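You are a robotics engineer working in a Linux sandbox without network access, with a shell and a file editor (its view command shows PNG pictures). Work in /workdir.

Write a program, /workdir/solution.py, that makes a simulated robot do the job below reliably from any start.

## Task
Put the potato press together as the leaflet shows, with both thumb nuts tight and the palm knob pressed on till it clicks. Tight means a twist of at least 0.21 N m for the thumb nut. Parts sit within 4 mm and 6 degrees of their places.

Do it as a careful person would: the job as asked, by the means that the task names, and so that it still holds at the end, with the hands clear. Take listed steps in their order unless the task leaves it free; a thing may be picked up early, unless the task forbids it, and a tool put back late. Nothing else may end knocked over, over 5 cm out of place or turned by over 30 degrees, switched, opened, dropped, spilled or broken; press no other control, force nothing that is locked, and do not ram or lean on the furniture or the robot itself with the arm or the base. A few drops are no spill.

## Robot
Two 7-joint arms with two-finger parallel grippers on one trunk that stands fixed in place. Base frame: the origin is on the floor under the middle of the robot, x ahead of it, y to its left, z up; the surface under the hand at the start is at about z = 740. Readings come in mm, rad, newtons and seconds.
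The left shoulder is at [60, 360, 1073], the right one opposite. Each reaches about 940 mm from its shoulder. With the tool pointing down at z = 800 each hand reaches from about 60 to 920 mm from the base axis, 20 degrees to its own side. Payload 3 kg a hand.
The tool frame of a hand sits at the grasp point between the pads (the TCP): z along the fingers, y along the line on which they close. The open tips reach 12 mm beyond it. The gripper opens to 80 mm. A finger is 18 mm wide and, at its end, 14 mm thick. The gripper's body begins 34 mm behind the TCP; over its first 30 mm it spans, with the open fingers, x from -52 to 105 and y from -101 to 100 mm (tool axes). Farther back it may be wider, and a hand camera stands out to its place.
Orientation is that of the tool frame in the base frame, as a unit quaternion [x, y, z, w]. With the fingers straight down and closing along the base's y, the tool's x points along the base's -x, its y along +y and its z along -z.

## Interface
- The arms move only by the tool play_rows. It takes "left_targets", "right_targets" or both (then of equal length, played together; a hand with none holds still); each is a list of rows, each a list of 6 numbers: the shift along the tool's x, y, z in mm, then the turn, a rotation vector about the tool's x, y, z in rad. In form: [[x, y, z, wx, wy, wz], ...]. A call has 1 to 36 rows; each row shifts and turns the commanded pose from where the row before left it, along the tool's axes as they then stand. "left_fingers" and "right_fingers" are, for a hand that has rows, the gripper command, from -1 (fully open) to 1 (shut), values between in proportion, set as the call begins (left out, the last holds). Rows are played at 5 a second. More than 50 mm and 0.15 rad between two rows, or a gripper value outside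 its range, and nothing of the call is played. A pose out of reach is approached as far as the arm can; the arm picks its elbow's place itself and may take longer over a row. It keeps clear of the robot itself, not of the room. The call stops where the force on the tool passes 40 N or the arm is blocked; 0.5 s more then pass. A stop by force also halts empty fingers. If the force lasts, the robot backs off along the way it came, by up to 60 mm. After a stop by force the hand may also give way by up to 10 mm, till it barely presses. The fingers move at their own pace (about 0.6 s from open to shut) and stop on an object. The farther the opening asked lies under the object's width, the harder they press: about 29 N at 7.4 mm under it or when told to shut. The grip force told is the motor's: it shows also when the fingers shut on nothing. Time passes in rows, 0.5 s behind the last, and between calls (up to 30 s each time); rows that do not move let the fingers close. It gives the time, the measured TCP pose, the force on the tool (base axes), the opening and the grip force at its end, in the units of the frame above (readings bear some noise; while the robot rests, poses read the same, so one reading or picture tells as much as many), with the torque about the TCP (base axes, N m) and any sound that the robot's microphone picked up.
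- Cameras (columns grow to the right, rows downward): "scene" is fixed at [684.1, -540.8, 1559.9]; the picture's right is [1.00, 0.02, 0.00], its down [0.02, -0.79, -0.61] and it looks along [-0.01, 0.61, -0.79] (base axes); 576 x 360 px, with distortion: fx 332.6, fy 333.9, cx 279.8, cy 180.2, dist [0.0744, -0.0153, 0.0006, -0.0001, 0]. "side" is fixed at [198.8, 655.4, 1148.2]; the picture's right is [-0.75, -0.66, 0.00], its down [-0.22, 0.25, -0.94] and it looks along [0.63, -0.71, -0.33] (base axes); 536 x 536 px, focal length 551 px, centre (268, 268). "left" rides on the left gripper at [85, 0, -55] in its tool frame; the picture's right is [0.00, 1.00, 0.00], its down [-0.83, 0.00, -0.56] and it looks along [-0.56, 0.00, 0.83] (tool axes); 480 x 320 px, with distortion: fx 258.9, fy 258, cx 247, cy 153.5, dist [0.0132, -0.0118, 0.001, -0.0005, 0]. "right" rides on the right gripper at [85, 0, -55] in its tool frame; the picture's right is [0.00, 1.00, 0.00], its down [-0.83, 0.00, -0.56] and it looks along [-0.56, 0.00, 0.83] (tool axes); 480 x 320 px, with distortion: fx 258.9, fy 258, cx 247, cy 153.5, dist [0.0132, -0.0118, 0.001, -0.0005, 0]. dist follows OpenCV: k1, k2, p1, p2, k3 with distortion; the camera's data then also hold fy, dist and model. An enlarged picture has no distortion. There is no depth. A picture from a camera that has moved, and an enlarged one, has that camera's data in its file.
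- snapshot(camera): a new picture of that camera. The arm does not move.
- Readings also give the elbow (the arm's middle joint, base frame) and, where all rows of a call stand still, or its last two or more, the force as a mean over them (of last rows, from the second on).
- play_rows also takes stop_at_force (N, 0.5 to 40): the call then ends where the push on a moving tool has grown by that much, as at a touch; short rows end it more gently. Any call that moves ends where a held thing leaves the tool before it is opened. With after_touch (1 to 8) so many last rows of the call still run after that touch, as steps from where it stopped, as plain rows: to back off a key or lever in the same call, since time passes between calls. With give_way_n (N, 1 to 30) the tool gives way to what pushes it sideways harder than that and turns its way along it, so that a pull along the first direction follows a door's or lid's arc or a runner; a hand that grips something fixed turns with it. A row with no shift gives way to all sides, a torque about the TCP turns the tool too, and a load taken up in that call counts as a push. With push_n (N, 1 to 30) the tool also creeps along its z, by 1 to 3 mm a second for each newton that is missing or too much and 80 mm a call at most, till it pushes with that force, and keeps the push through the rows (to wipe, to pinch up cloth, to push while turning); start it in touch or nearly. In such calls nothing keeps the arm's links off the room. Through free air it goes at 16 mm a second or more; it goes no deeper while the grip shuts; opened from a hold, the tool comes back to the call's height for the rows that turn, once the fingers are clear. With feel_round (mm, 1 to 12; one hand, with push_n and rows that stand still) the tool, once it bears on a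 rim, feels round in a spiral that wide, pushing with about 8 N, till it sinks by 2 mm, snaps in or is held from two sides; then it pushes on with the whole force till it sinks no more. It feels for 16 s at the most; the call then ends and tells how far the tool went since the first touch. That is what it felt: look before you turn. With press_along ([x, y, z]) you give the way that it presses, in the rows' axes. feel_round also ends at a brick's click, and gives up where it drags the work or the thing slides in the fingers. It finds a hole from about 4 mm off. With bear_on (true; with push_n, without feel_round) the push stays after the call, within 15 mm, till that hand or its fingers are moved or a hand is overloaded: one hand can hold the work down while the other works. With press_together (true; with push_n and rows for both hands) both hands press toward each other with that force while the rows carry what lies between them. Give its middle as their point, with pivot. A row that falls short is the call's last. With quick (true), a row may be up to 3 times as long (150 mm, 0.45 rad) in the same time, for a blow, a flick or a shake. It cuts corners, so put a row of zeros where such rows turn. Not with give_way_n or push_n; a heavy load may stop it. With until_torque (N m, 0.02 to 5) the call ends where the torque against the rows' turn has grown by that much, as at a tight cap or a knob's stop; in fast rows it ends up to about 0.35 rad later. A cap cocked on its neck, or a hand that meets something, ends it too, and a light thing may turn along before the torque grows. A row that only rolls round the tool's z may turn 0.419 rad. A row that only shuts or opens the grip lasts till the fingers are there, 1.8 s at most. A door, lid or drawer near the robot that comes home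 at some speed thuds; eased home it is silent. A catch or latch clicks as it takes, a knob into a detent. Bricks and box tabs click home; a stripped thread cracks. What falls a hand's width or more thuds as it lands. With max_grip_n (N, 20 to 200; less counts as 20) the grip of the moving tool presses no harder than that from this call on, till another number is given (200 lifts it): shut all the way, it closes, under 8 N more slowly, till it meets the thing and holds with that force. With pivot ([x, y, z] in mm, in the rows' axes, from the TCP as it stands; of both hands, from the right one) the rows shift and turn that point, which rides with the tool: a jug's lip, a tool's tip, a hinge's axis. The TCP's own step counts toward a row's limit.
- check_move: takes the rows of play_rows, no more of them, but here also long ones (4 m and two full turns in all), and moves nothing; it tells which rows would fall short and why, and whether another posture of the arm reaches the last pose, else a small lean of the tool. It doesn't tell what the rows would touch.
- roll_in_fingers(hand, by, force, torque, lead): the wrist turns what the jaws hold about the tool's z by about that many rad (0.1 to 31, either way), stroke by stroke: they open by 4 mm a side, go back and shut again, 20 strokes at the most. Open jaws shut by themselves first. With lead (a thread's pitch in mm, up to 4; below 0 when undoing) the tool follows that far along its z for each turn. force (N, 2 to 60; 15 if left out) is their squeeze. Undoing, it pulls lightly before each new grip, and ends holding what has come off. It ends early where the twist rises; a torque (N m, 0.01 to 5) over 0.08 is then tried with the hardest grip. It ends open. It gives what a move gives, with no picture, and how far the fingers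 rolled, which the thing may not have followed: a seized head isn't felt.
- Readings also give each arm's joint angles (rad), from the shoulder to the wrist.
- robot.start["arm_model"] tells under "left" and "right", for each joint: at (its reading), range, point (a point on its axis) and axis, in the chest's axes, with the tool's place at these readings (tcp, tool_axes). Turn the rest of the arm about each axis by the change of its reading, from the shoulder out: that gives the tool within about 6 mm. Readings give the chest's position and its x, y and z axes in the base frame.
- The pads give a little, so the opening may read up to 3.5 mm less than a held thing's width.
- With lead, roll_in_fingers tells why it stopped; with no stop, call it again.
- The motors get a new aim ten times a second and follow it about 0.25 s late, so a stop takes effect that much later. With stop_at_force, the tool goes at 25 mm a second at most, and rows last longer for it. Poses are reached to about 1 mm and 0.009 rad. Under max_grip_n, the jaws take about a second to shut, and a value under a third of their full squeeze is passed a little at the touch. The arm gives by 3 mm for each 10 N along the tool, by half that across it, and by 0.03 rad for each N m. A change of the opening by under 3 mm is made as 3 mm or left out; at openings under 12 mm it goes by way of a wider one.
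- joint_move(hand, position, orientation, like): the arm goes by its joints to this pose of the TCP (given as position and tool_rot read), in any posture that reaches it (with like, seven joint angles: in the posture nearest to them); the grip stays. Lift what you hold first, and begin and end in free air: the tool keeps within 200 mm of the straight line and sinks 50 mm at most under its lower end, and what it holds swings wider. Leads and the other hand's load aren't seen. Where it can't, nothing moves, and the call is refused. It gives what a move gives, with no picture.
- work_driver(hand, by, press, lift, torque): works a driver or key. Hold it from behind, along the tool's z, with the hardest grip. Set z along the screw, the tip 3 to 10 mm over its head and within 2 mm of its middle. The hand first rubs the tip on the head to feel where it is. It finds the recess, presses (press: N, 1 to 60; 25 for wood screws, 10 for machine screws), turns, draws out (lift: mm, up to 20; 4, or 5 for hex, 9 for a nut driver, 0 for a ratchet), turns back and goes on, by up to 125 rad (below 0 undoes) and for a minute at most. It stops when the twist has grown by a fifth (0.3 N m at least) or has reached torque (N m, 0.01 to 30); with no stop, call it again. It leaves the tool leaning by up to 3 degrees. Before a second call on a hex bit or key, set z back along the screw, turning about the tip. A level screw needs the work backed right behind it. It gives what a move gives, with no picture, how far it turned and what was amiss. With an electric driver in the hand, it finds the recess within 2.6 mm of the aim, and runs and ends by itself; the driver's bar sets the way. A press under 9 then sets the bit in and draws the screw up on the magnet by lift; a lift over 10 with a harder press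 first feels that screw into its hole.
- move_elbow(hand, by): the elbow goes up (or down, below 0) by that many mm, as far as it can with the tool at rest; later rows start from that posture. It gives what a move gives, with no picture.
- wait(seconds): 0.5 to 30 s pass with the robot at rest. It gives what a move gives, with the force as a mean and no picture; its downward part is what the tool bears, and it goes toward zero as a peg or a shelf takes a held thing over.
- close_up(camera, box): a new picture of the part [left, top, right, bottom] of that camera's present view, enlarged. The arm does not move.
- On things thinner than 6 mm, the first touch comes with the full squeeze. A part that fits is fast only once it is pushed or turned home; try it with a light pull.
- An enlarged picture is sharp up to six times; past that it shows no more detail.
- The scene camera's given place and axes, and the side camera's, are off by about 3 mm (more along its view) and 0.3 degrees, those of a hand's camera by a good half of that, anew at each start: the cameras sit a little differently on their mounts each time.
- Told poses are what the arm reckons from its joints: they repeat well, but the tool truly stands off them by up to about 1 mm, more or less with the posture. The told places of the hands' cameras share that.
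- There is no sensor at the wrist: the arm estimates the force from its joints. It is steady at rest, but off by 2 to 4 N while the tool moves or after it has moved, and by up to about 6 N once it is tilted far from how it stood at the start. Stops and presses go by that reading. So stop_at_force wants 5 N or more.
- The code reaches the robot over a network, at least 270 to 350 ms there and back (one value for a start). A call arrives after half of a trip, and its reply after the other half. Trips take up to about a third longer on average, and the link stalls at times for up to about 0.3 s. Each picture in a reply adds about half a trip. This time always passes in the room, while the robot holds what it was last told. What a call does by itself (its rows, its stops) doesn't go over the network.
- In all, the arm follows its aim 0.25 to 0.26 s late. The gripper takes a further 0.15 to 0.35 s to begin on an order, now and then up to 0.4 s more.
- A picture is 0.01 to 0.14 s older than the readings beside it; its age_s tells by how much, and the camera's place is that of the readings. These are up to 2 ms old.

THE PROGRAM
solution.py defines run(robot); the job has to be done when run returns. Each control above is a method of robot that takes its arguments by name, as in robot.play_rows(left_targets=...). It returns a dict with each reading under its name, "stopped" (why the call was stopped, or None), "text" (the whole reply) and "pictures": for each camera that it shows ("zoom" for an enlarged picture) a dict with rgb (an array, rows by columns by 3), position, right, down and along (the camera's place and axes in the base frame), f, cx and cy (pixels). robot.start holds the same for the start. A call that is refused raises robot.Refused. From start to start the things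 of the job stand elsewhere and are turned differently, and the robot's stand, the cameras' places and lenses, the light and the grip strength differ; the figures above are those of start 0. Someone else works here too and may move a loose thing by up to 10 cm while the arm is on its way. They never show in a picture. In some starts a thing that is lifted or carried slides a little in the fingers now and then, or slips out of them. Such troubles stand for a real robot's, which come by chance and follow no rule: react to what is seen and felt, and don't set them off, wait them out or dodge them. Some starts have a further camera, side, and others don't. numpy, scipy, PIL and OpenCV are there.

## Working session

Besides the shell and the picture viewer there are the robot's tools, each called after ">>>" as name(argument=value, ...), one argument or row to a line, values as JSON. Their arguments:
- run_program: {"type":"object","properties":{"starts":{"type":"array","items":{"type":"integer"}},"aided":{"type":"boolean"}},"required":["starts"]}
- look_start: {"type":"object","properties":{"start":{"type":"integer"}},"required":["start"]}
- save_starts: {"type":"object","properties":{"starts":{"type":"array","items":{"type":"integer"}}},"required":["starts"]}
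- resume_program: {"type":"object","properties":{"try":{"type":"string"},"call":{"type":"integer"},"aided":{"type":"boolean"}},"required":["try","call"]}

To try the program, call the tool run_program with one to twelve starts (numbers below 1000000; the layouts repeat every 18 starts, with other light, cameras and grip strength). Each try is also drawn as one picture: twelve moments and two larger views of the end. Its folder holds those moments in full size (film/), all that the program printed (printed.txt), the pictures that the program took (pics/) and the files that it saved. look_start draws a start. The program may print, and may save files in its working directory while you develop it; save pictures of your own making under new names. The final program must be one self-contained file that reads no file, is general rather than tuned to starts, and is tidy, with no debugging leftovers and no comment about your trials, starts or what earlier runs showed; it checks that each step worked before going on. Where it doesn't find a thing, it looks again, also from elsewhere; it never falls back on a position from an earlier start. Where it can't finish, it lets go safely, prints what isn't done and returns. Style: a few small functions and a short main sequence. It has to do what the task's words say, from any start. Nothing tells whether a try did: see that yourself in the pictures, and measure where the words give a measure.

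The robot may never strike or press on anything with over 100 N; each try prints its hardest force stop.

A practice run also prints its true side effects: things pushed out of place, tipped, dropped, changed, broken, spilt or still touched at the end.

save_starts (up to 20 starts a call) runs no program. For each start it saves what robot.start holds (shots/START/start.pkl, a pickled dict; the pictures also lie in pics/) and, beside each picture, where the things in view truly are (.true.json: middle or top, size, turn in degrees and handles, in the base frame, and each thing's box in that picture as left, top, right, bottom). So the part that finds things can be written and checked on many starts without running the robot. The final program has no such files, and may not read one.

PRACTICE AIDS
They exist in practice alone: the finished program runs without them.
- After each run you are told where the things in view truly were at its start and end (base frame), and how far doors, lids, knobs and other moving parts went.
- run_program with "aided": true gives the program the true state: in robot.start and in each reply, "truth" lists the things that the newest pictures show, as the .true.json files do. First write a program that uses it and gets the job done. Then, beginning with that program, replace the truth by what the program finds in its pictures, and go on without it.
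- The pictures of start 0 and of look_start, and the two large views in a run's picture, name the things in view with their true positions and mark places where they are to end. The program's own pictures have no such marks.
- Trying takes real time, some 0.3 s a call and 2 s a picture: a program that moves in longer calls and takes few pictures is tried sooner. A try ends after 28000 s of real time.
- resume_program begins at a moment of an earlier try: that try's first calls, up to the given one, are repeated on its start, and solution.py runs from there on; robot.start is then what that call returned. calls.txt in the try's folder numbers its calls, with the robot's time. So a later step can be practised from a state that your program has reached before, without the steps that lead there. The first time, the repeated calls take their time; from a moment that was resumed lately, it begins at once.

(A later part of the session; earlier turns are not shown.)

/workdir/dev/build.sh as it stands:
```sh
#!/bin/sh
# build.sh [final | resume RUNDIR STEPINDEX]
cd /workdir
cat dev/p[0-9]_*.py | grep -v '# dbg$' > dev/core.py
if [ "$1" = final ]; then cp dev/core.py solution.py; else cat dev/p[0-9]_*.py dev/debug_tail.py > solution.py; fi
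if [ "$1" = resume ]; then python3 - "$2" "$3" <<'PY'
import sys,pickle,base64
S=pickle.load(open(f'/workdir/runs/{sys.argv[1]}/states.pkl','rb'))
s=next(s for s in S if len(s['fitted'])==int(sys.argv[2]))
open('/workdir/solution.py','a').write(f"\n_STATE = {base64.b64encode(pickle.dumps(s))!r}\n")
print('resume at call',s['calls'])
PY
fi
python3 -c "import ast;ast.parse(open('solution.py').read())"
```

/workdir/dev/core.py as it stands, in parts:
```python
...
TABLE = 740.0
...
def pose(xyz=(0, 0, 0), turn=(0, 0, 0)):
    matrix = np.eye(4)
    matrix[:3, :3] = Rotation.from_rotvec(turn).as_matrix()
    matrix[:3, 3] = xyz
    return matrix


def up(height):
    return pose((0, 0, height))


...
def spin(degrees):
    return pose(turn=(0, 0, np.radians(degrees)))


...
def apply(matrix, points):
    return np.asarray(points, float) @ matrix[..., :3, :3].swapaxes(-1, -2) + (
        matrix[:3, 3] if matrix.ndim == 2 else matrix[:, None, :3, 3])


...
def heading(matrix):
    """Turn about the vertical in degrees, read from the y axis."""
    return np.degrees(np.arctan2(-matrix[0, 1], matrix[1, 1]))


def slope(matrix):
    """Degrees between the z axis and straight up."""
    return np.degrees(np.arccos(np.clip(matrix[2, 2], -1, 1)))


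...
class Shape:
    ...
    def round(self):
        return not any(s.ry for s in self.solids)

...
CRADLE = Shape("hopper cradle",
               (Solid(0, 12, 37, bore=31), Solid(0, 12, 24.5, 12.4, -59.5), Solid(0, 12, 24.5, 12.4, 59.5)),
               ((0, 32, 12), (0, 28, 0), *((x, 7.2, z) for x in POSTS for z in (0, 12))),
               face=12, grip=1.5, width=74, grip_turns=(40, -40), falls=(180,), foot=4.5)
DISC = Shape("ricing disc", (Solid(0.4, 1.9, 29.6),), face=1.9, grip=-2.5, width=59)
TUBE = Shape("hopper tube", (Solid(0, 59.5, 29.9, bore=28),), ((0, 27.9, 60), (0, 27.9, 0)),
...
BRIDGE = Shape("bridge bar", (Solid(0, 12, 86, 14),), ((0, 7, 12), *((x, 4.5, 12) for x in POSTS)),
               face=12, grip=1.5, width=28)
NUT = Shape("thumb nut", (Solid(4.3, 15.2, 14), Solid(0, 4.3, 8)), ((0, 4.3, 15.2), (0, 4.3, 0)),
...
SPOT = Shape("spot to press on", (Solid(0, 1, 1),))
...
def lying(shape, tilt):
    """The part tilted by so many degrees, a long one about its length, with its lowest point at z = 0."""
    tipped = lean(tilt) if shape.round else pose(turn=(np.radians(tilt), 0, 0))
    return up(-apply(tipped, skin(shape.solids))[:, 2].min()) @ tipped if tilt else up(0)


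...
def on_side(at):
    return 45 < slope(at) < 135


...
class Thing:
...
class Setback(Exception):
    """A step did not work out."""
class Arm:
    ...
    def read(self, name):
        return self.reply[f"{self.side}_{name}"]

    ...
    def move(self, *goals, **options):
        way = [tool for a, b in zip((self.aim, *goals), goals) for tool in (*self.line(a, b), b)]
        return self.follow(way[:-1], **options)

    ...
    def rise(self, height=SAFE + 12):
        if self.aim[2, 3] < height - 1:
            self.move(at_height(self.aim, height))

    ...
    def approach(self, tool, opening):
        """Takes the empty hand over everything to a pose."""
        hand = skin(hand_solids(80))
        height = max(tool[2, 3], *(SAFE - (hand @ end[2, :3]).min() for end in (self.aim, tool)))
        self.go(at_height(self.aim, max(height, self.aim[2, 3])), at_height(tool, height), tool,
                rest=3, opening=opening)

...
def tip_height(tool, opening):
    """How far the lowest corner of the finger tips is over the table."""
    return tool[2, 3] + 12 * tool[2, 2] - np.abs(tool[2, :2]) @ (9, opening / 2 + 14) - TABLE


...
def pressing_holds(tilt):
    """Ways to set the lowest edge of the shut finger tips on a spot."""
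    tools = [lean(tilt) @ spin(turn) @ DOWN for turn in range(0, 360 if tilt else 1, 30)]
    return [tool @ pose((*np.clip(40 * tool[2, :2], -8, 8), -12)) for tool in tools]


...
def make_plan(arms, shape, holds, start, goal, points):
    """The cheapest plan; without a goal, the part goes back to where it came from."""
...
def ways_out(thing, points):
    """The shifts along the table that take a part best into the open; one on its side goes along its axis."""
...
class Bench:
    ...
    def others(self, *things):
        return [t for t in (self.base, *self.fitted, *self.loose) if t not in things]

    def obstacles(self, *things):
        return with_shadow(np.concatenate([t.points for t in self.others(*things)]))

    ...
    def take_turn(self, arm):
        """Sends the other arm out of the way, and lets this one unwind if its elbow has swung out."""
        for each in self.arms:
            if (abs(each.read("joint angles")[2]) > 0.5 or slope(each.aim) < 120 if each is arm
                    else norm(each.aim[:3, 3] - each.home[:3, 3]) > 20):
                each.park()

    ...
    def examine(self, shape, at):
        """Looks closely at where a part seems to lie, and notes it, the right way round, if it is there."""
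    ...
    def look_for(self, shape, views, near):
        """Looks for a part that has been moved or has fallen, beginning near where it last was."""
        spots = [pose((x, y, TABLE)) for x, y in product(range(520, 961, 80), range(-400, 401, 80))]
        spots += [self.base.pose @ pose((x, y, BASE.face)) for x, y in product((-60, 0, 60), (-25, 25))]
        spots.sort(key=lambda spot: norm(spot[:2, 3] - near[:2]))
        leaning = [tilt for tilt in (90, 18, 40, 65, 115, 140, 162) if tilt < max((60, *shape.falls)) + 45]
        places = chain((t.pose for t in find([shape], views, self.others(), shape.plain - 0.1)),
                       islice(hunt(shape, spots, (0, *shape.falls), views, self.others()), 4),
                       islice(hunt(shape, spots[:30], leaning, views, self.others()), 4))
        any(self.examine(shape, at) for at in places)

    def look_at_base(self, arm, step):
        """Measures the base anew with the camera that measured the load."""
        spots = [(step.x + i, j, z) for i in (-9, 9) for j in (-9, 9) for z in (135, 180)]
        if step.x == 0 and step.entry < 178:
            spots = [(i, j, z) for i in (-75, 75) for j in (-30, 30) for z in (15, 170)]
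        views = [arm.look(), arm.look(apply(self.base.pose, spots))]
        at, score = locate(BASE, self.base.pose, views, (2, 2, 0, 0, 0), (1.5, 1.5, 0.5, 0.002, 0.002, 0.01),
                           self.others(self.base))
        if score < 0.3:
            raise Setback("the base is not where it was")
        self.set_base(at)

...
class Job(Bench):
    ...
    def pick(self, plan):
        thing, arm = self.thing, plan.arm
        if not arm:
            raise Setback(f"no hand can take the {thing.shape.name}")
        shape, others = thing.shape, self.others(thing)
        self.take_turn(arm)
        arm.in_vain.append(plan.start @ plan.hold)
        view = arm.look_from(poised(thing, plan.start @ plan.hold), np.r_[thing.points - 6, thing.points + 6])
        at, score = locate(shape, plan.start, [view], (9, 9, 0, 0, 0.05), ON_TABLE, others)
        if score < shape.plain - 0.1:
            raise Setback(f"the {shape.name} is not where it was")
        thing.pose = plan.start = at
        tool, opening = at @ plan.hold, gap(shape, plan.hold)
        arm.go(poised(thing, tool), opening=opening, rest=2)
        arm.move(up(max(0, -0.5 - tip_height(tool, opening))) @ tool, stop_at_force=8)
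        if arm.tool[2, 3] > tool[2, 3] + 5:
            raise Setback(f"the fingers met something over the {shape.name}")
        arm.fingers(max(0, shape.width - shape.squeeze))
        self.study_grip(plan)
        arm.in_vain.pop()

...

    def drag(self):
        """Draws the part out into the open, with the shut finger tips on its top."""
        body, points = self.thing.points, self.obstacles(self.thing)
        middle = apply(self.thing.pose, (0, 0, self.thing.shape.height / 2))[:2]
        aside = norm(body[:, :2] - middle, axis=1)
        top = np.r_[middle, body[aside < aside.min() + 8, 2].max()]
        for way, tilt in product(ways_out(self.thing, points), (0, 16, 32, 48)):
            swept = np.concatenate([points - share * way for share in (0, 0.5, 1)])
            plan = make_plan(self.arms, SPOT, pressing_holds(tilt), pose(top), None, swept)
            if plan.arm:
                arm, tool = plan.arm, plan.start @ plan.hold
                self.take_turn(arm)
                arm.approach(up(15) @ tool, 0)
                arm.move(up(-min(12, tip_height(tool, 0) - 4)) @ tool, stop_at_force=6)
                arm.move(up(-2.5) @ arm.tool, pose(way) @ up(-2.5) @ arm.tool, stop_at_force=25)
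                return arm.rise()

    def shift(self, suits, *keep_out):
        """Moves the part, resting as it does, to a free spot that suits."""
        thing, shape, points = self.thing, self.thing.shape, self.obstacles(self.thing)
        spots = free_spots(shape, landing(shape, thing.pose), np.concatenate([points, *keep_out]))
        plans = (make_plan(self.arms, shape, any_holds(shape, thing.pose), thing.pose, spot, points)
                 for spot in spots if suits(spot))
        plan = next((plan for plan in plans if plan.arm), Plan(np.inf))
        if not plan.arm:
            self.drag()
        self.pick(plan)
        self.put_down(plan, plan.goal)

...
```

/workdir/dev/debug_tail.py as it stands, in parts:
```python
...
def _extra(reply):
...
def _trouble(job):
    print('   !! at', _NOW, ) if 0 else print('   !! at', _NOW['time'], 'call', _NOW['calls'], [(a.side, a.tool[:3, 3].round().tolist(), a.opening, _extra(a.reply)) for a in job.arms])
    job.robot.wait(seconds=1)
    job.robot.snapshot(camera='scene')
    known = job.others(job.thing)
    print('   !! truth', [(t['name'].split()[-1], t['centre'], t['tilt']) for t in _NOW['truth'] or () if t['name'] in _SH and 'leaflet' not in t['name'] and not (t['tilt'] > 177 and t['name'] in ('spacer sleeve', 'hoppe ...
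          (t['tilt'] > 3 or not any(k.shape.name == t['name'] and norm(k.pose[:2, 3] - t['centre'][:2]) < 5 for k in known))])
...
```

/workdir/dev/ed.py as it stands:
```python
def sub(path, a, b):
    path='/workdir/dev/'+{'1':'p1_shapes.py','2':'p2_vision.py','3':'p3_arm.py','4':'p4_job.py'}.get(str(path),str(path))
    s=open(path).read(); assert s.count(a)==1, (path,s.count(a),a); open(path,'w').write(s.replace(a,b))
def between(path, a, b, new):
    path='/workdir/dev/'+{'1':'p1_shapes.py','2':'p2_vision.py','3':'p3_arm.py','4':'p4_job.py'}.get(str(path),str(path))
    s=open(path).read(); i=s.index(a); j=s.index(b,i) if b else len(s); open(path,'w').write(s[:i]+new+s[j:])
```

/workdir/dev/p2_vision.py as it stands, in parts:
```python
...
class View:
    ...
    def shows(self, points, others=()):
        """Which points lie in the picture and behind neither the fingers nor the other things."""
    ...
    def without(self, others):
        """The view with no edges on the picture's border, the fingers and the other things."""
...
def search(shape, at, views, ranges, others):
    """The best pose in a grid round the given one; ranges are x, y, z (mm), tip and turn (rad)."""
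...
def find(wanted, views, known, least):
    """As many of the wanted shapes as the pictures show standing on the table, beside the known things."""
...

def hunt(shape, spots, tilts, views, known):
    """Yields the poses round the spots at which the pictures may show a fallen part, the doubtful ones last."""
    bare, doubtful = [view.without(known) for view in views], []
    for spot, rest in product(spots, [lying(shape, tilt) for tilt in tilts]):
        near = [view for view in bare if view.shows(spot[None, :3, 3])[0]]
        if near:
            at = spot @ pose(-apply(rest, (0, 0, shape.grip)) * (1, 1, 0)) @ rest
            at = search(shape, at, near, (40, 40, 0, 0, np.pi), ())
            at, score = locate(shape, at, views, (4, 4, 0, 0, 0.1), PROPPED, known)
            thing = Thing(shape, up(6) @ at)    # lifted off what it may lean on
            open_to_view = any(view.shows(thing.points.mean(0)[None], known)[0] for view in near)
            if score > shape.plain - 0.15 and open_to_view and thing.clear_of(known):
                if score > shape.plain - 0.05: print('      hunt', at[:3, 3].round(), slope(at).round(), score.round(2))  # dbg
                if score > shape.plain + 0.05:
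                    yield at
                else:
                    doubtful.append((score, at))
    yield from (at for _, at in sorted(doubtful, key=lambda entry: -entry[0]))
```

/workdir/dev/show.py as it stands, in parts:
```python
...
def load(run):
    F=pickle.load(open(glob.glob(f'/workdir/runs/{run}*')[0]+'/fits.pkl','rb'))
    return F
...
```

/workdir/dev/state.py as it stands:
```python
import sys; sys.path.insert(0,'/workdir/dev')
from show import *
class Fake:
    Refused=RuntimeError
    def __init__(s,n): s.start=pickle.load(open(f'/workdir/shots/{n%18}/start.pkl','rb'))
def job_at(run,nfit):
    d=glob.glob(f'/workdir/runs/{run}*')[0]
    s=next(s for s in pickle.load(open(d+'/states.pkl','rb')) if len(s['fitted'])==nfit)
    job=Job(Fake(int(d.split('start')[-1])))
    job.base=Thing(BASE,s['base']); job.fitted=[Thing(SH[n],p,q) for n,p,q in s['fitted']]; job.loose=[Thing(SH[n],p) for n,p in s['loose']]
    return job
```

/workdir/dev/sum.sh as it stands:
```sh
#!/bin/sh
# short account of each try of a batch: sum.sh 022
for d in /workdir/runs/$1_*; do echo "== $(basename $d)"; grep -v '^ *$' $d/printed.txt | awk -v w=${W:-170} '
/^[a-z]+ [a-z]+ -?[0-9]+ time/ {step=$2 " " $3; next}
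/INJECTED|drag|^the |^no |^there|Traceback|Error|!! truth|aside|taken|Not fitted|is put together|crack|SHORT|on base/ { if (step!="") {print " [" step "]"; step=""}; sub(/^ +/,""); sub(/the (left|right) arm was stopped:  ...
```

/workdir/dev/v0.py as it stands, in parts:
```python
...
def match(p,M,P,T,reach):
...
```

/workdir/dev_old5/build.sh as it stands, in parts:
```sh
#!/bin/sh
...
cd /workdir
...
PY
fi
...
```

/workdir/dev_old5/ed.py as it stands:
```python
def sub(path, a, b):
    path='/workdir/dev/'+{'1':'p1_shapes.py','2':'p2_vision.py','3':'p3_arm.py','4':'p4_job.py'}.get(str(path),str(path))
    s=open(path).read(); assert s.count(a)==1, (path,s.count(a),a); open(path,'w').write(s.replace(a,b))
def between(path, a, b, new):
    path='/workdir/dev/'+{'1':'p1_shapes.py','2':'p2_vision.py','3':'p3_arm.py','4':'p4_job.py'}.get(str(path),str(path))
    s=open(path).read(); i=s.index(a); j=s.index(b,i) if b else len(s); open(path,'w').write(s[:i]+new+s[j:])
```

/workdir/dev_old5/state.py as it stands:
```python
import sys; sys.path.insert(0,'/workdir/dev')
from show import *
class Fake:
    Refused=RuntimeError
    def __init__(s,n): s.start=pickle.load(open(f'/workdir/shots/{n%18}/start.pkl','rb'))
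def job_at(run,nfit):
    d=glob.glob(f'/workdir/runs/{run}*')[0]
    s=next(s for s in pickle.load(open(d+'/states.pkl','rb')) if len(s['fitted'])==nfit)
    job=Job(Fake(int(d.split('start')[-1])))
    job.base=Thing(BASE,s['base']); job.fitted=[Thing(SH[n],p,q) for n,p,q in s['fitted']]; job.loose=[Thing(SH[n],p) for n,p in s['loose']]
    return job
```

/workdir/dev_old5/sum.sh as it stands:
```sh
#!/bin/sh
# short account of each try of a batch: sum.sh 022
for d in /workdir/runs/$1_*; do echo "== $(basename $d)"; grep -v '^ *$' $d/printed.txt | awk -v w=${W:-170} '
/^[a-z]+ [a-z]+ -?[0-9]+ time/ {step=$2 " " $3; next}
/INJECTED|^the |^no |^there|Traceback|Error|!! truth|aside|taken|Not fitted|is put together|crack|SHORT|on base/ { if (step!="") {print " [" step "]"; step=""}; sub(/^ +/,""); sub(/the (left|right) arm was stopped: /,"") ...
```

```bash
cd /workdir; sed -i "s/print('   !! truth', \[(t\['name'\].split()\[-1\], t\['centre'\], t\['tilt'\]) for t in _NOW\['truth'\] or () if t\['name'\] in _SH and 'leaflet' not in t\['name'\] and/print('   !! truth', [(t['name'].split()[-1], t['centre'], t['tilt']) for t in _NOW['truth'] or () if t['name'] in _SH and 'leaflet' not in t['name'] and not (t['tilt'] > 177 and t['name'] in ('spacer sleeve', 'hopper tube')) and/" dev/debug_tail.py; W=150 dev/sum.sh 026 | sed "s/('sleeve', \[[0-9., -]*777.0\], 180), //" | awk '{ if ($0!=p2 && $0!=p1) print; p2=p1; p1=$0 }' | head -190
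```

```text
== 026_start63
 [plunger 0]
    SHORT [721.  -17.7 868. ] [ -4.9   1.1 -16.1] [-0.003 -0.019 -0.   ]
    SHORT [723.8 -19.4 965. ] [ 3.6 -1.  16.7] [0.004 0.018 0.002]
 [bar 0]
    INJECTED drop at row 10 [ 629. -137.  900.]
    !! truth [('bar', [645.0, -111.0, 754.0], 90)]
    drag right [ 646. -111.  768.] [-50.  34.   0.] 25.0 180.0 2.3
    dragged [-48.5  33.8   0.6] [-0.9, 1.3, 5.7] {'time': 652.3}
    no hand can take the bridge bar
    !! truth [('bar', [597.0, -79.0, 754.0], 90), ('knob', [562.0, -130.0, 752.0], 0)]
    !! truth [('bar', [597.0, -79.0, 754.0], 90)]
    the bridge bar is not to be seen
    no hand can take the bridge bar
    Not fitted: bridge bar, thumb nut, thumb nut, buffer ring, palm knob.
== 026_start64
 [nut -70]
    INJECTED drop at row 2 [ 571. -296.  790.]
    !! truth []
    taken 29.2 [-4.0, -2.1, 0.1] [3.4, -1.1, 2.3] #59 true [0.0, 7.0] z -20 tilt 90
 [nut 70]
    INJECTED drop at row 5 [ 894. -303.  790.]
    !! truth [('nut', [886.0, -295.0, 747.0], 0)]
    the thumb nut is not where it was
    !! truth [('nut', [809.0, -310.0, 747.0], 0)]
 [knob 0]
    The potato press is put together.
== 026_start65
 [sleeve -70]
    INJECTED drop at row 5 [630.  90. 861.]
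    !! truth [('sleeve', [660.0, 121.0, 751.0], 90)]
    taken 20.9 [6.0, 1.2, 3.3] [0.8, -0.1, -0.9] #11 true [1.0, 20.0] z -12 tilt 90
    the spacer sleeve is not where it was
    !! truth [('sleeve', [579.0, -124.0, 761.0], 0)]
 [cradle 0]
    INJECTED drop at row 9 [677.  20. 900.]
    !! truth [('cradle', [667.0, 50.0, 755.0], 14)]
    on base [ 1.2  1.2 53.2] 0.28 #38 true [-83.0, 20.0] z -54 tilt 14
 [disc 0]
    INJECTED drop at row 5 [600. 162. 820.]
    !! truth [('disc', [618.0, 149.0, 741.0], 0)]
 [tube 0]
    INJECTED drop at row 6 [764. 268. 865.]
    !! truth [('tube', [595.0, 156.0, 770.0], 90), ('rest', [565.0, 191.0, 750.0], 0)]
    taken 59.4 [3.3, 0.0, 2.9] [-0.4, 1.1, -1.8] #71 true [1.0, 30.0] z -39 tilt 90
 [nut -70]
    INJECTED drop at row 3 [533. -98. 790.]
    !! truth [('tube', [752.0, 30.0, 834.0], 180), ('nut', [574.0, -93.0, 755.0], 90), ('rest', [564.0, 192.0, 750.0], 0)]
    drag right [573. -92. 769.] [55. 25.  0.] 50.0 180.0 1.4
    dragged [53.9 24.7 -0.6] [-1.6, -1.3, 0.1] {'time': 1369.0}
    no hand can take the thumb nut
    !! truth []
    taken 29.2 [2.1, -0.5, 3.3] [0.9, 1.8, -0.4] #109 true [2.0, 7.0] z -23 tilt 90
 [knob 0]
    The potato press is put together.
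== 026_start66
 [sleeve -70]
    INJECTED drop at row 6 [550. 167. 814.]
    !! truth [('sleeve', [533.0, 168.0, 751.0], 90)]
    taken 20.6 [-0.7, -4.3, -1.6] [2.2, 2.7, -1.3] #11 true [1.0, -20.0] z -13 tilt 90
 [sleeve 70]
    INJECTED drop at row 6 [601. 306. 823.]
    !! truth [('sleeve', [655.0, 301.0, 751.0], 90)]
    taken 21.3 [-3.1, -3.2, -0.3] [2.7, 2.7, -0.9] #29 true [0.0, -21.0] z -16 tilt 90
 [cup 0]
    INJECTED drop at row 2 [757. 140. 802.]
    !! truth [('cup', [755.0, 141.0, 759.0], 0), ('sleeve', [765.0, -90.0, 777.0], 180)]
 [cradle 0]
    INJECTED drop at row 6 [685.   6. 899.]
    !! truth [('cradle', [702.0, 5.0, 759.0], 22)]
    on base [-1.5  1.1 53.5] 0.29 #53 true [-62.0, 27.0] z -62 tilt 22
    drag right [702.   5. 778.] [-60.   0.   0.] 5.0 180.0 3.2
    dragged [-62.2   1.3 -14.8] [0.9, -1.1, 0.0] {'time': 863.0}
    no hand can take the hopper cradle
    !! truth [('cradle', [702.0, 5.0, 759.0], 22)]
    drag right [702.   5. 778.] [-60.   0.   0.] 5.0 180.0 3.2
    dragged [-57.8  -0.1 -13.4] [1.4, -2.9, 0.7] {'time': 980.8}
    no hand can take the hopper cradle
    !! truth [('cradle', [702.0, 5.0, 759.0], 22)]
    drag right [702.   5. 778.] [-60.   0.   0.] 5.0 180.0 3.2
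    dragged [-58.6  -0.8 -15.6] [1.1, -0.7, 1.1] {'time': 1100.3}
    no hand can take the hopper cradle
    !! truth [('cradle', [702.0, 5.0, 759.0], 22)]
    drag right [702.   5. 778.] [-60.   0.   0.] 5.0 180.0 3.2
    dragged [-59.9   0.3 -14. ] [0.4, -2.1, 0.5] {'time': 1221.6}
    no hand can take the hopper cradle
    !! truth [('cradle', [702.0, 5.0, 759.0], 22)]
    drag right [702.   5. 778.] [-60.   0.   0.] 5.0 180.0 3.2
    dragged [-59.6  -0.5 -15.9] [1.9, -1.2, -0.5] {'time': 1342.2}
    no hand can take the hopper cradle
    !! truth [('cradle', [702.0, 5.0, 759.0], 22)]
    drag right [702.   5. 778.] [-60.   0.   0.] 5.0 180.0 3.2
    dragged [-58.6  -1.1 -14.3] [0.4, -0.2, 0.0] {'time': 1463.2}
    no hand can take the hopper cradle
    !! truth [('cradle', [702.0, 5.0, 759.0], 22)]
    drag right [702.   5. 778.] [-60.   0.   0.] 5.0 180.0 3.2
    dragged [-58.5  -1.1 -14.6] [1.3, -2.6, 0.7] {'time': 1584.5}
    no hand can take the hopper cradle
    !! truth [('cradle', [702.0, 5.0, 759.0], 22)]
    Not fitted: hopper cradle, ricing disc, hopper tube, press plunger, bridge bar, thumb nut, thumb nut, buffer ring, palm knob.
== 026_start67
 [cup 0]
    INJECTED drop at row 3 [747. 148. 839.]
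    !! truth [('cup', [763.0, 151.0, 759.0], 0)]
 [tube 0]
    INJECTED drop at row 2 [804. 297. 826.]
    !! truth [('tube', [794.0, 272.0, 770.0], 0)]
 [nut -70]
    INJECTED drop at row 4 [ 721. -227.  840.]
    !! truth [('nut', [729.0, -194.0, 747.0], 0)]
 [knob 0]
    The potato press is put together.
== 026_start68
 [plunger 0]
    stopped in row 4 (left hand): the held thing left the tool; the commanded pose is now the measured one
    !! truth [('plunger', [710.0, 145.0, 798.0], 0)]
 [nut -70]
    INJECTED drop at row 4 [ 533. -184.  791.]
    !! truth [('nut', [552.0, -173.0, 747.0], 0)]
 [nut 70]
    stopped in row 10 (right hand): the held thing left the tool; the commanded pose is now the measured one
    !! truth [('nut', [646.0, -151.0, 747.0], 0)]
 [ring 0]
    the buffer ring is not where it was
    !! truth [('ring', [839.0, -313.0, 744.0], 0)]
 [knob 0]
    The potato press is put together.
```

```bash
cd /workdir; awk '/dragged/{on=1} on' runs/026_start63/printed.txt | grep -v '!! at' | head -32 | cut -c1-200; grep -A12 '^press plunger' runs/026_start63/printed.txt | cut -c1-200
```

```text
   dragged [-48.5  33.8   0.6] [-0.9, 1.3, 5.7] {'time': 652.3}
no hand can take the bridge bar
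   !! truth [('bar', [597.0, -79.0, 754.0], 90), ('knob', [562.0, -130.0, 752.0], 0)]
survey leaflet [846.   4.] 0.96 nut [ 682. -280.] 0.87 nut [ 758. -264.] 0.83 ring [ 803. -207.] 0.75 rest [673. 254.] 0.00
   examine [([661.0, 497.0, 746.0], 3, 0.67, 1251)] #55 true [-64.0, -583.0] z -0 tilt 90
   backdrop 0.6 False
      hunt [ 500. -308.  738.] 2.0 0.53
      hunt [ 930. -200.  739.] 1.0 0.55
      hunt [ 931. -201.  741.] 5.0 0.61
      hunt [929. 200. 741.] 16.0 0.6
      hunt [927. 200. 741.] 16.0 0.55
      hunt [681. 410. 741.] 14.0 0.6
   examine [([936.0, -189.0, 738.0], 18, 0.6, 412)] #56 true [-334.0, 122.0] z -1 tilt 90
   backdrop 0.1 True
   examine [([563.0, -130.0, 739.0], 0, 0.84, 1040), ([565.0, -129.0, 761.0], 173, 0.59, 438)] #58 true [-1.0, 0.0] z 0 tilt 0
   backdrop 0.08 True
no hand can take the bridge bar
   !! truth [('bar', [597.0, -79.0, 754.0], 90)]
survey leaflet [846.   4.] 0.96 nut [ 682. -280.] 0.87 nut [ 758. -264.] 0.83 ring [ 803. -207.] 0.75 rest [673. 254.] 0.00 knob [ 563. -130.] 0.00
   examine [([710.0, 496.0, 744.0], 9, 0.62, 1057)] #60 true [-119.0, -579.0] z -0 tilt 90
   backdrop 0.47 False
      hunt [747. 430. 747.] 6.0 0.64
   examine [([743.0, 431.0, 746.0], 6, 0.54, 732)] #61 true [-150.0, -509.0] z -7 tilt 90
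   backdrop 0.4 False
      hunt [700. 430. 751.] 1.0 0.69
   examine [([705.0, 430.0, 748.0], 4, 0.63, 1040)] #62 true [-103.0, -509.0] z -11 tilt 90
   backdrop 0.48 False
   examine [([931.0, 197.0, 744.0], 42, 0.46, 189)] #63 true [-330.0, -279.0] z -5 tilt 90
   backdrop 0.04 False
   examine [([935.0, -189.0, 736.0], 18, 0.63, 509)] #64 true [-337.0, 116.0] z 1 tilt 90
   backdrop 0.1 True
no hand can take the bridge bar
press plunger 0 time 360.1 call 155
   pick left [590.2 226.1 834.8] -35.0 tilt -6.0 cost 3.9
   seen [-0.22 -0.09 -0.  ] 0.67 [ 0.1  0.3  0.1  2.3  0.   0.5 -0.4]
   grip 11.8 26.8 [ 0.72 -0.13  0.08] 0.61 bias [ 0.2 -0.1 -2.5] [-0.1  0.7 -0. ]
   held [ 0.02 -0.01 -0.26] [-0.   0.2 -0. ] 0.69 11.8 #41 true [-1.0, 0.0] z 1 tilt 0
   base [721.79 -18.55 740.12] 95.24 0.05 0.71
   SHORT [721.  -17.7 868. ] [ -4.9   1.1 -16.1] [-0.003 -0.019 -0.   ]
   down [-3.3 -4.  49.5] [-1.2, -0.9, 23.7] {'time': 392.9}
   let go {'time': 395.8}
   SHORT [723.8 -19.4 965. ] [ 3.6 -1.  16.7] [0.004 0.018 0.002]
   check [-0.3 -2.   2.6] 0.4 0.46 #43 true [1.0, -0.0] z -0 tilt 0
bridge bar 0 time 400.7 call 173
   pick right [ 559.1 -279.1  753.5] 100.0 tilt 0.0 cost 6.0
```

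```bash
cd /workdir/dev; cat > exstat.py <<'EOF'
import sys,re,glob,pickle,ast,collections
import numpy as np
S=collections.defaultdict(lambda:([],[]))
for d in sorted(sum((glob.glob(f'/workdir/runs/{p}_*') for p in sys.argv[1:]),[])):
    try: F=[f['shape'] for f in pickle.load(open(d+'/fits.pkl','rb'))]
    except Exception: continue
    step=None; lines=open(d+'/printed.txt').read().split('\n')
    for l in lines:
        m=re.match(r'^([a-z]+ [a-z]+) -?\d+ time',l)
        if m: step=m[1]
        m=re.match(r'\s+examine (\[.*\]) #(\d+) true (\[.*?\]) z',l)
        if m:
            c=ast.literal_eval(m[1]); best=max(c,key=lambda e:e[3]); off=np.hypot(*ast.literal_eval(m[3]))
            S[step][int(off>62)].append(best[2])
for k,(t,f) in S.items(): print(k,'TRUE',sorted(t)[:14],'n',len(t),'FALSE',sorted(f)[::-1][:8])
EOF
python3 exstat.py 019 022 025 026; grep -h '^survey' ../runs/02[2-6]*/printed.txt | grep -o '[a-z]* \[[^]]*\] 0\.[0-9]*' | awk '$NF>0{s[$1]=s[$1]" "$NF} END{for(k in s) print k, s[k]}' | while read k v; do echo $k $(echo $v | tr ' ' '\n' | sort -un | head -8); done; grep -h '   seen' ../runs/02[2-6]*/printed.txt | wc -l
```

```text
thumb nut TRUE [0.26, 0.28, 0.7, 0.78, 0.82, 0.87, 0.87, 0.87, 0.88, 0.89, 0.89, 0.9, 0.9, 0.9] n 23 FALSE []
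buffer ring TRUE [0.91, 0.92, 0.92, 0.93, 0.93] n 5 FALSE [0.34, 0.05]
hopper cradle TRUE [0.79, 0.81, 0.81, 0.81, 0.81, 0.82, 0.82, 0.82, 0.82, 0.82, 0.82, 0.82, 0.82, 0.82] n 19 FALSE []
spacer sleeve TRUE [0.73, 0.81, 0.82, 0.84, 0.84, 0.84, 0.84, 0.84, 0.84, 0.84, 0.85, 0.85, 0.85, 0.86] n 43 FALSE [0.38, 0.38, 0.37, 0.37, 0.37, 0.37, 0.37, 0.36]
mash cup TRUE [0.88, 0.89, 0.89, 0.89, 0.89, 0.89, 0.9, 0.9, 0.9, 0.91, 0.92] n 11 FALSE []
ricing disc TRUE [0.84, 0.87, 0.88, 0.88, 0.89, 0.91, 0.92] n 7 FALSE [0.67, 0.64, 0.64, 0.45, 0.44, 0.41, 0.4, 0.39]
hopper tube TRUE [0.64, 0.65, 0.65, 0.66, 0.67, 0.67, 0.67, 0.68, 0.69, 0.69, 0.69, 0.7, 0.71] n 13 FALSE [0.5, 0.47, 0.35, 0.3, 0.27, 0.26, 0.17]
bridge bar TRUE [0.84, 0.92, 0.95, 0.96, 0.96, 0.96, 0.96, 0.96, 0.96, 0.96, 0.96, 0.97, 0.97, 0.97] n 22 FALSE [0.98, 0.71, 0.7, 0.7, 0.69, 0.69, 0.69, 0.69]
press plunger TRUE [0.1, 0.13, 0.2, 0.21, 0.25, 0.27, 0.27, 0.3, 0.37, 0.41, 0.41, 0.43, 0.46, 0.47] n 28 FALSE [0.33, 0.32, 0.27, 0.27, 0.24, 0.23, 0.23, 0.22]
palm knob TRUE [0.86, 0.9] n 2 FALSE []
cradle 0.79 0.80 0.81 0.82 0.83
nut 0.65 0.77 0.79 0.80 0.81 0.82 0.83 0.84
ring 0.74 0.75 0.76 0.77 0.78 0.79 0.80 0.83
leaflet 0.94 0.95 0.96 0.97
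plunger 0.55 0.58 0.59 0.60 0.61 0.62 0.63 0.65
tube 0.42 0.67 0.68 0.69 0.70 0.71 0.72 0.73
cup 0.62 0.64 0.65 0.69 0.72 0.73 0.75 0.76
knob 0.87 0.88 0.89 0.90 0.91 0.92
disc 0.84 0.87 0.88 0.89 0.90 0.91 0.92 0.94
sleeve 0.60 0.61 0.71 0.76 0.80 0.81 0.82 0.83
bar 0.91 0.92 0.93 0.94 0.95
323
```

```bash
cd /workdir; cat > dev/scores.py <<'EOF'
import sys,re,glob,collections
S=collections.defaultdict(list)
for d in sorted(sum((glob.glob(f'/workdir/runs/{p}_*') for p in sys.argv[1:]),[])):
    step=None
    for l in open(d+'/printed.txt'):
        m=re.match(r'^([a-z]+ [a-z]+) -?\d+ time',l)
        if m: step=m[1].split()[1]
        m=re.match(r'\s+seen \[.*?\] ([-\d.]+)',l)
        if m: S[step,'seen'].append(float(m[1]))
        m=re.match(r'\s+check \[.*?\] [\d.]+ ([-\d.]+)',l)
        if m: S[step,'check'].append(float(m[1]))
        m=re.match(r'\s+grip .*?\] ([-\d.]+) bias',l)
        if m: S[step,'grip'].append(float(m[1]))
        m=re.match(r'\s+held \[.*?\] \[.*?\] ([-\d.]+)',l)
        if m: S[step,'held'].append(float(m[1]))
for k in sorted(S): print(*k,len(S[k]),*sorted(S[k])[:7])
EOF
python3 dev/scores.py 019 022 025 026
```

```text
bar check 16 0.78 0.8 0.81 0.83 0.83 0.84 0.84
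bar grip 24 0.9 0.91 0.91 0.92 0.93 0.93 0.93
bar held 17 0.79 0.81 0.83 0.84 0.85 0.85 0.85
bar seen 29 0.47 0.54 0.57 0.61 0.61 0.9 0.93
cradle check 27 0.65 0.66 0.66 0.67 0.67 0.67 0.67
cradle grip 38 0.71 0.71 0.71 0.71 0.71 0.72 0.74
cradle held 28 0.47 0.49 0.51 0.68 0.69 0.69 0.7
cradle seen 39 0.08 0.74 0.74 0.75 0.75 0.76 0.76
cup check 26 0.91 0.92 0.92 0.92 0.92 0.92 0.93
cup grip 37 0.5 0.52 0.53 0.61 0.69 0.7 0.7
cup held 26 0.59 0.61 0.62 0.62 0.63 0.63 0.63
cup seen 37 0.61 0.62 0.63 0.74 0.74 0.74 0.75
disc check 26 0.97 0.97 0.97 0.98 0.98 0.98 0.98
disc grip 32 0.54 0.54 0.56 0.57 0.64 0.64 0.64
disc held 27 0.5 0.58 0.61 0.62 0.62 0.65 0.68
disc seen 32 0.6 0.62 0.63 0.64 0.66 0.66 0.67
knob check 15 0.74 0.8 0.81 0.82 0.82 0.82 0.82
knob grip 16 0.59 0.6 0.62 0.64 0.66 0.66 0.67
knob held 15 0.6 0.66 0.66 0.66 0.67 0.67 0.67
knob seen 17 0.06 0.66 0.72 0.73 0.74 0.75 0.76
nut check 32 0.74 0.75 0.75 0.76 0.77 0.77 0.78
nut grip 67 0.59 0.6 0.61 0.63 0.64 0.65 0.65
nut held 39 0.6 0.64 0.64 0.66 0.66 0.67 0.71
nut seen 68 0.11 0.49 0.52 0.57 0.58 0.6 0.61
plunger check 34 0.39 0.41 0.44 0.45 0.46 0.46 0.46
plunger grip 37 0.34 0.35 0.36 0.38 0.45 0.47 0.49
plunger held 25 0.43 0.56 0.59 0.6 0.62 0.62 0.63
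plunger seen 37 0.33 0.35 0.45 0.49 0.5 0.53 0.54
ring check 18 0.22 0.29 0.36 0.78 0.83 0.85 0.86
ring grip 17 0.41 0.42 0.43 0.43 0.44 0.45 0.46
ring held 16 0.41 0.47 0.48 0.48 0.48 0.49 0.49
ring seen 21 0.06 0.78 0.79 0.81 0.82 0.82 0.82
sleeve check 71 0.8 0.81 0.81 0.81 0.81 0.82 0.82
sleeve grip 98 0.4 0.42 0.45 0.58 0.6 0.61 0.65
sleeve held 73 0.61 0.67 0.71 0.71 0.74 0.74 0.75
sleeve seen 103 0.02 0.02 0.07 0.1 0.17 0.63 0.64
tube check 24 0.73 0.74 0.74 0.74 0.75 0.75 0.75
tube grip 37 0.57 0.59 0.59 0.6 0.6 0.61 0.62
tube held 27 0.6 0.63 0.64 0.65 0.66 0.66 0.67
tube seen 38 0.11 0.56 0.62 0.62 0.62 0.62 0.63
```

```bash
cd /workdir/dev; python3 - <<'EOF'
from ed import *
sub(1, '''               face=12, grip=1.5, width=28)''', '''               face=12, grip=1.5, width=28, plain=0.72)''')
sub(1, '''face=1.9, grip=-2.5, width=59)''', '''face=1.9, grip=-2.5, width=59, plain=0.6)''')
between(2, 'def hunt(', '''            at = search(shape, at, near''', '''def hunt(shape, places, views, known):
    """Yields the poses at which the pictures may show a fallen part, the doubtful ones last.

    Each of the places is a spot round which to look, and the part's tilt.
    """
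    bare, doubtful = [view.without(known) for view in views], []
    for spot, tilt in places:
        near, rest = [view for view in bare if view.shows(spot[None, :3, 3])[0]], lying(shape, tilt)
        if near:
            at = spot @ pose(-apply(rest, (0, 0, shape.grip)) * (1, 1, 0)) @ rest
''')
between(4, '        spots.sort(key=lambda spot: norm(spot[:2, 3] - near[:2]))', '    def look_at_base(', '''        spots.sort(key=lambda spot: norm(spot[:2, 3] - near[:2]))
        flat = (0, *shape.falls)
        leaning = [tilt for tilt in (90, 18, 40, 65, 115, 140, 162) if tilt < max(60, *flat) + 45 and tilt not in flat]
        places = chain(product(spots[:24], flat), product(spots[:12], leaning),
                       product(spots[24:], flat), product(spots[12:36], leaning))
        poses = chain((t.pose for t in find([shape], views, self.others(), shape.plain - 0.1)),
                      islice(hunt(shape, places, views, self.others()), 8))
        any(self.examine(shape, at) for at in poses)

''')
sub(4, '''        if score < shape.plain - 0.1:
            raise Setback(f"the {shape.name} is not where it was")''', '''        if score < shape.plain - 0.15:
            raise Setback(f"the {shape.name} is not where it was")''')
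between(4, '    def drag(self):', '    def shift(self', '''    def drag(self):
        """Draws the part into the open with the shut finger tips on it; from behind, they topple a bar on edge."""
        thing, body, points = self.thing, self.thing.points, self.obstacles(self.thing)
        middle = apply(thing.pose, (0, 0, thing.shape.height / 2))[:2]
        aside = norm(body[:, :2] - middle, axis=1)
        top = np.r_[middle, body[aside < aside.min() + 8, 2].max()]
        backs = (0.45, 0) if on_side(thing.pose) and not thing.shape.round else (0,)
        for back, way, tilt in product(backs, ways_out(thing, points), (0, 16, 32, 48)):
            swept = np.concatenate([points - share * way for share in (0, 0.5, 1)])
            plan = make_plan(self.arms, SPOT, pressing_holds(tilt), pose(top - back * way), None, swept)
            if plan.arm:
                arm, tool = plan.arm, plan.start @ plan.hold
                print('   drag', arm.side, top.round(), way.round(), back, heading(tool).round(), slope(tool).round(), round(plan.cost, 1))  # dbg
                self.take_turn(arm)
                arm.approach(up(15) @ tool, 0)
                arm.move(up(-min(5 if back else 30, tip_height(tool, 0) - 5)) @ tool, stop_at_force=6)
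                start = up(-2.5 if arm.tool[2, 3] > tool[2, 3] - 6 else 2) @ arm.tool
                arm.move(start, pose(way) @ start, stop_at_force=25)
                print('   dragged', (arm.tool - tool)[:3, 3].round(1), arm.read('wrist_force'), _extra(arm.reply))  # dbg
                return arm.rise()

''')
EOF
cd ..; dev/build.sh; cd dev; cat > t50.py <<'EOF'
from state import *
import time
job=job_at('026_start66',3); F=load('026_start66')
at=[f for f in F if f['shape']==CRADLE.name and len(f['views'])==3 and 15<slope(f['at'])<30][-1]['at']
print(at.round(2))
job=job_at('026_start63',7)
job.loose=[t for t in job.loose if t.shape is not BRIDGE]
for xy in ((645,-111),(597,-79),(650,-20)):
    th=job.thing=Thing(BRIDGE,pose((*xy,TABLE))@spin(85)@lying(BRIDGE,90)); job.loose.append(th)
    for a in job.arms:
        a.approach=lambda t,o: print('approach',t[:3,3].round(),heading(t).round(),slope(t).round()); a.move=lambda *g,**k: print('  move',[x[:3,3].round() for x in g]); a.rise=lambda:None
    job.take_turn=lambda a:None
    t0=time.time(); job.drag(); print(time.time()-t0); job.loose.remove(th)
EOF
python3 t50.py
```

```text
[[ 2.5000e-01 -8.9000e-01 -3.8000e-01  7.0437e+02]
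 [ 9.6000e-01  2.8000e-01 -0.0000e+00  4.6600e+00]
 [ 1.1000e-01 -3.7000e-01  9.2000e-01  7.5264e+02]
 [ 0.0000e+00  0.0000e+00  0.0000e+00  1.0000e+00]]
approach [ 674. -125.  795.] 35.0 180.0
  move [array([ 674., -125.,  775.])]
  move [array([ 607., -213., 1054.]), array([ 555., -183., 1054.])]
1.841444969177246
approach [578. -89. 795.] 45.0 180.0
  move [array([578., -89., 775.])]
  move [array([ 607., -213., 1054.]), array([ 664., -192., 1054.])]
1.7059340476989746
approach [656. -20. 797.] 5.0 148.0
  move [array([656., -20., 760.])]
  move [array([ 607., -213., 1054.]), array([ 555., -183., 1054.])]
195.99496269226074
```

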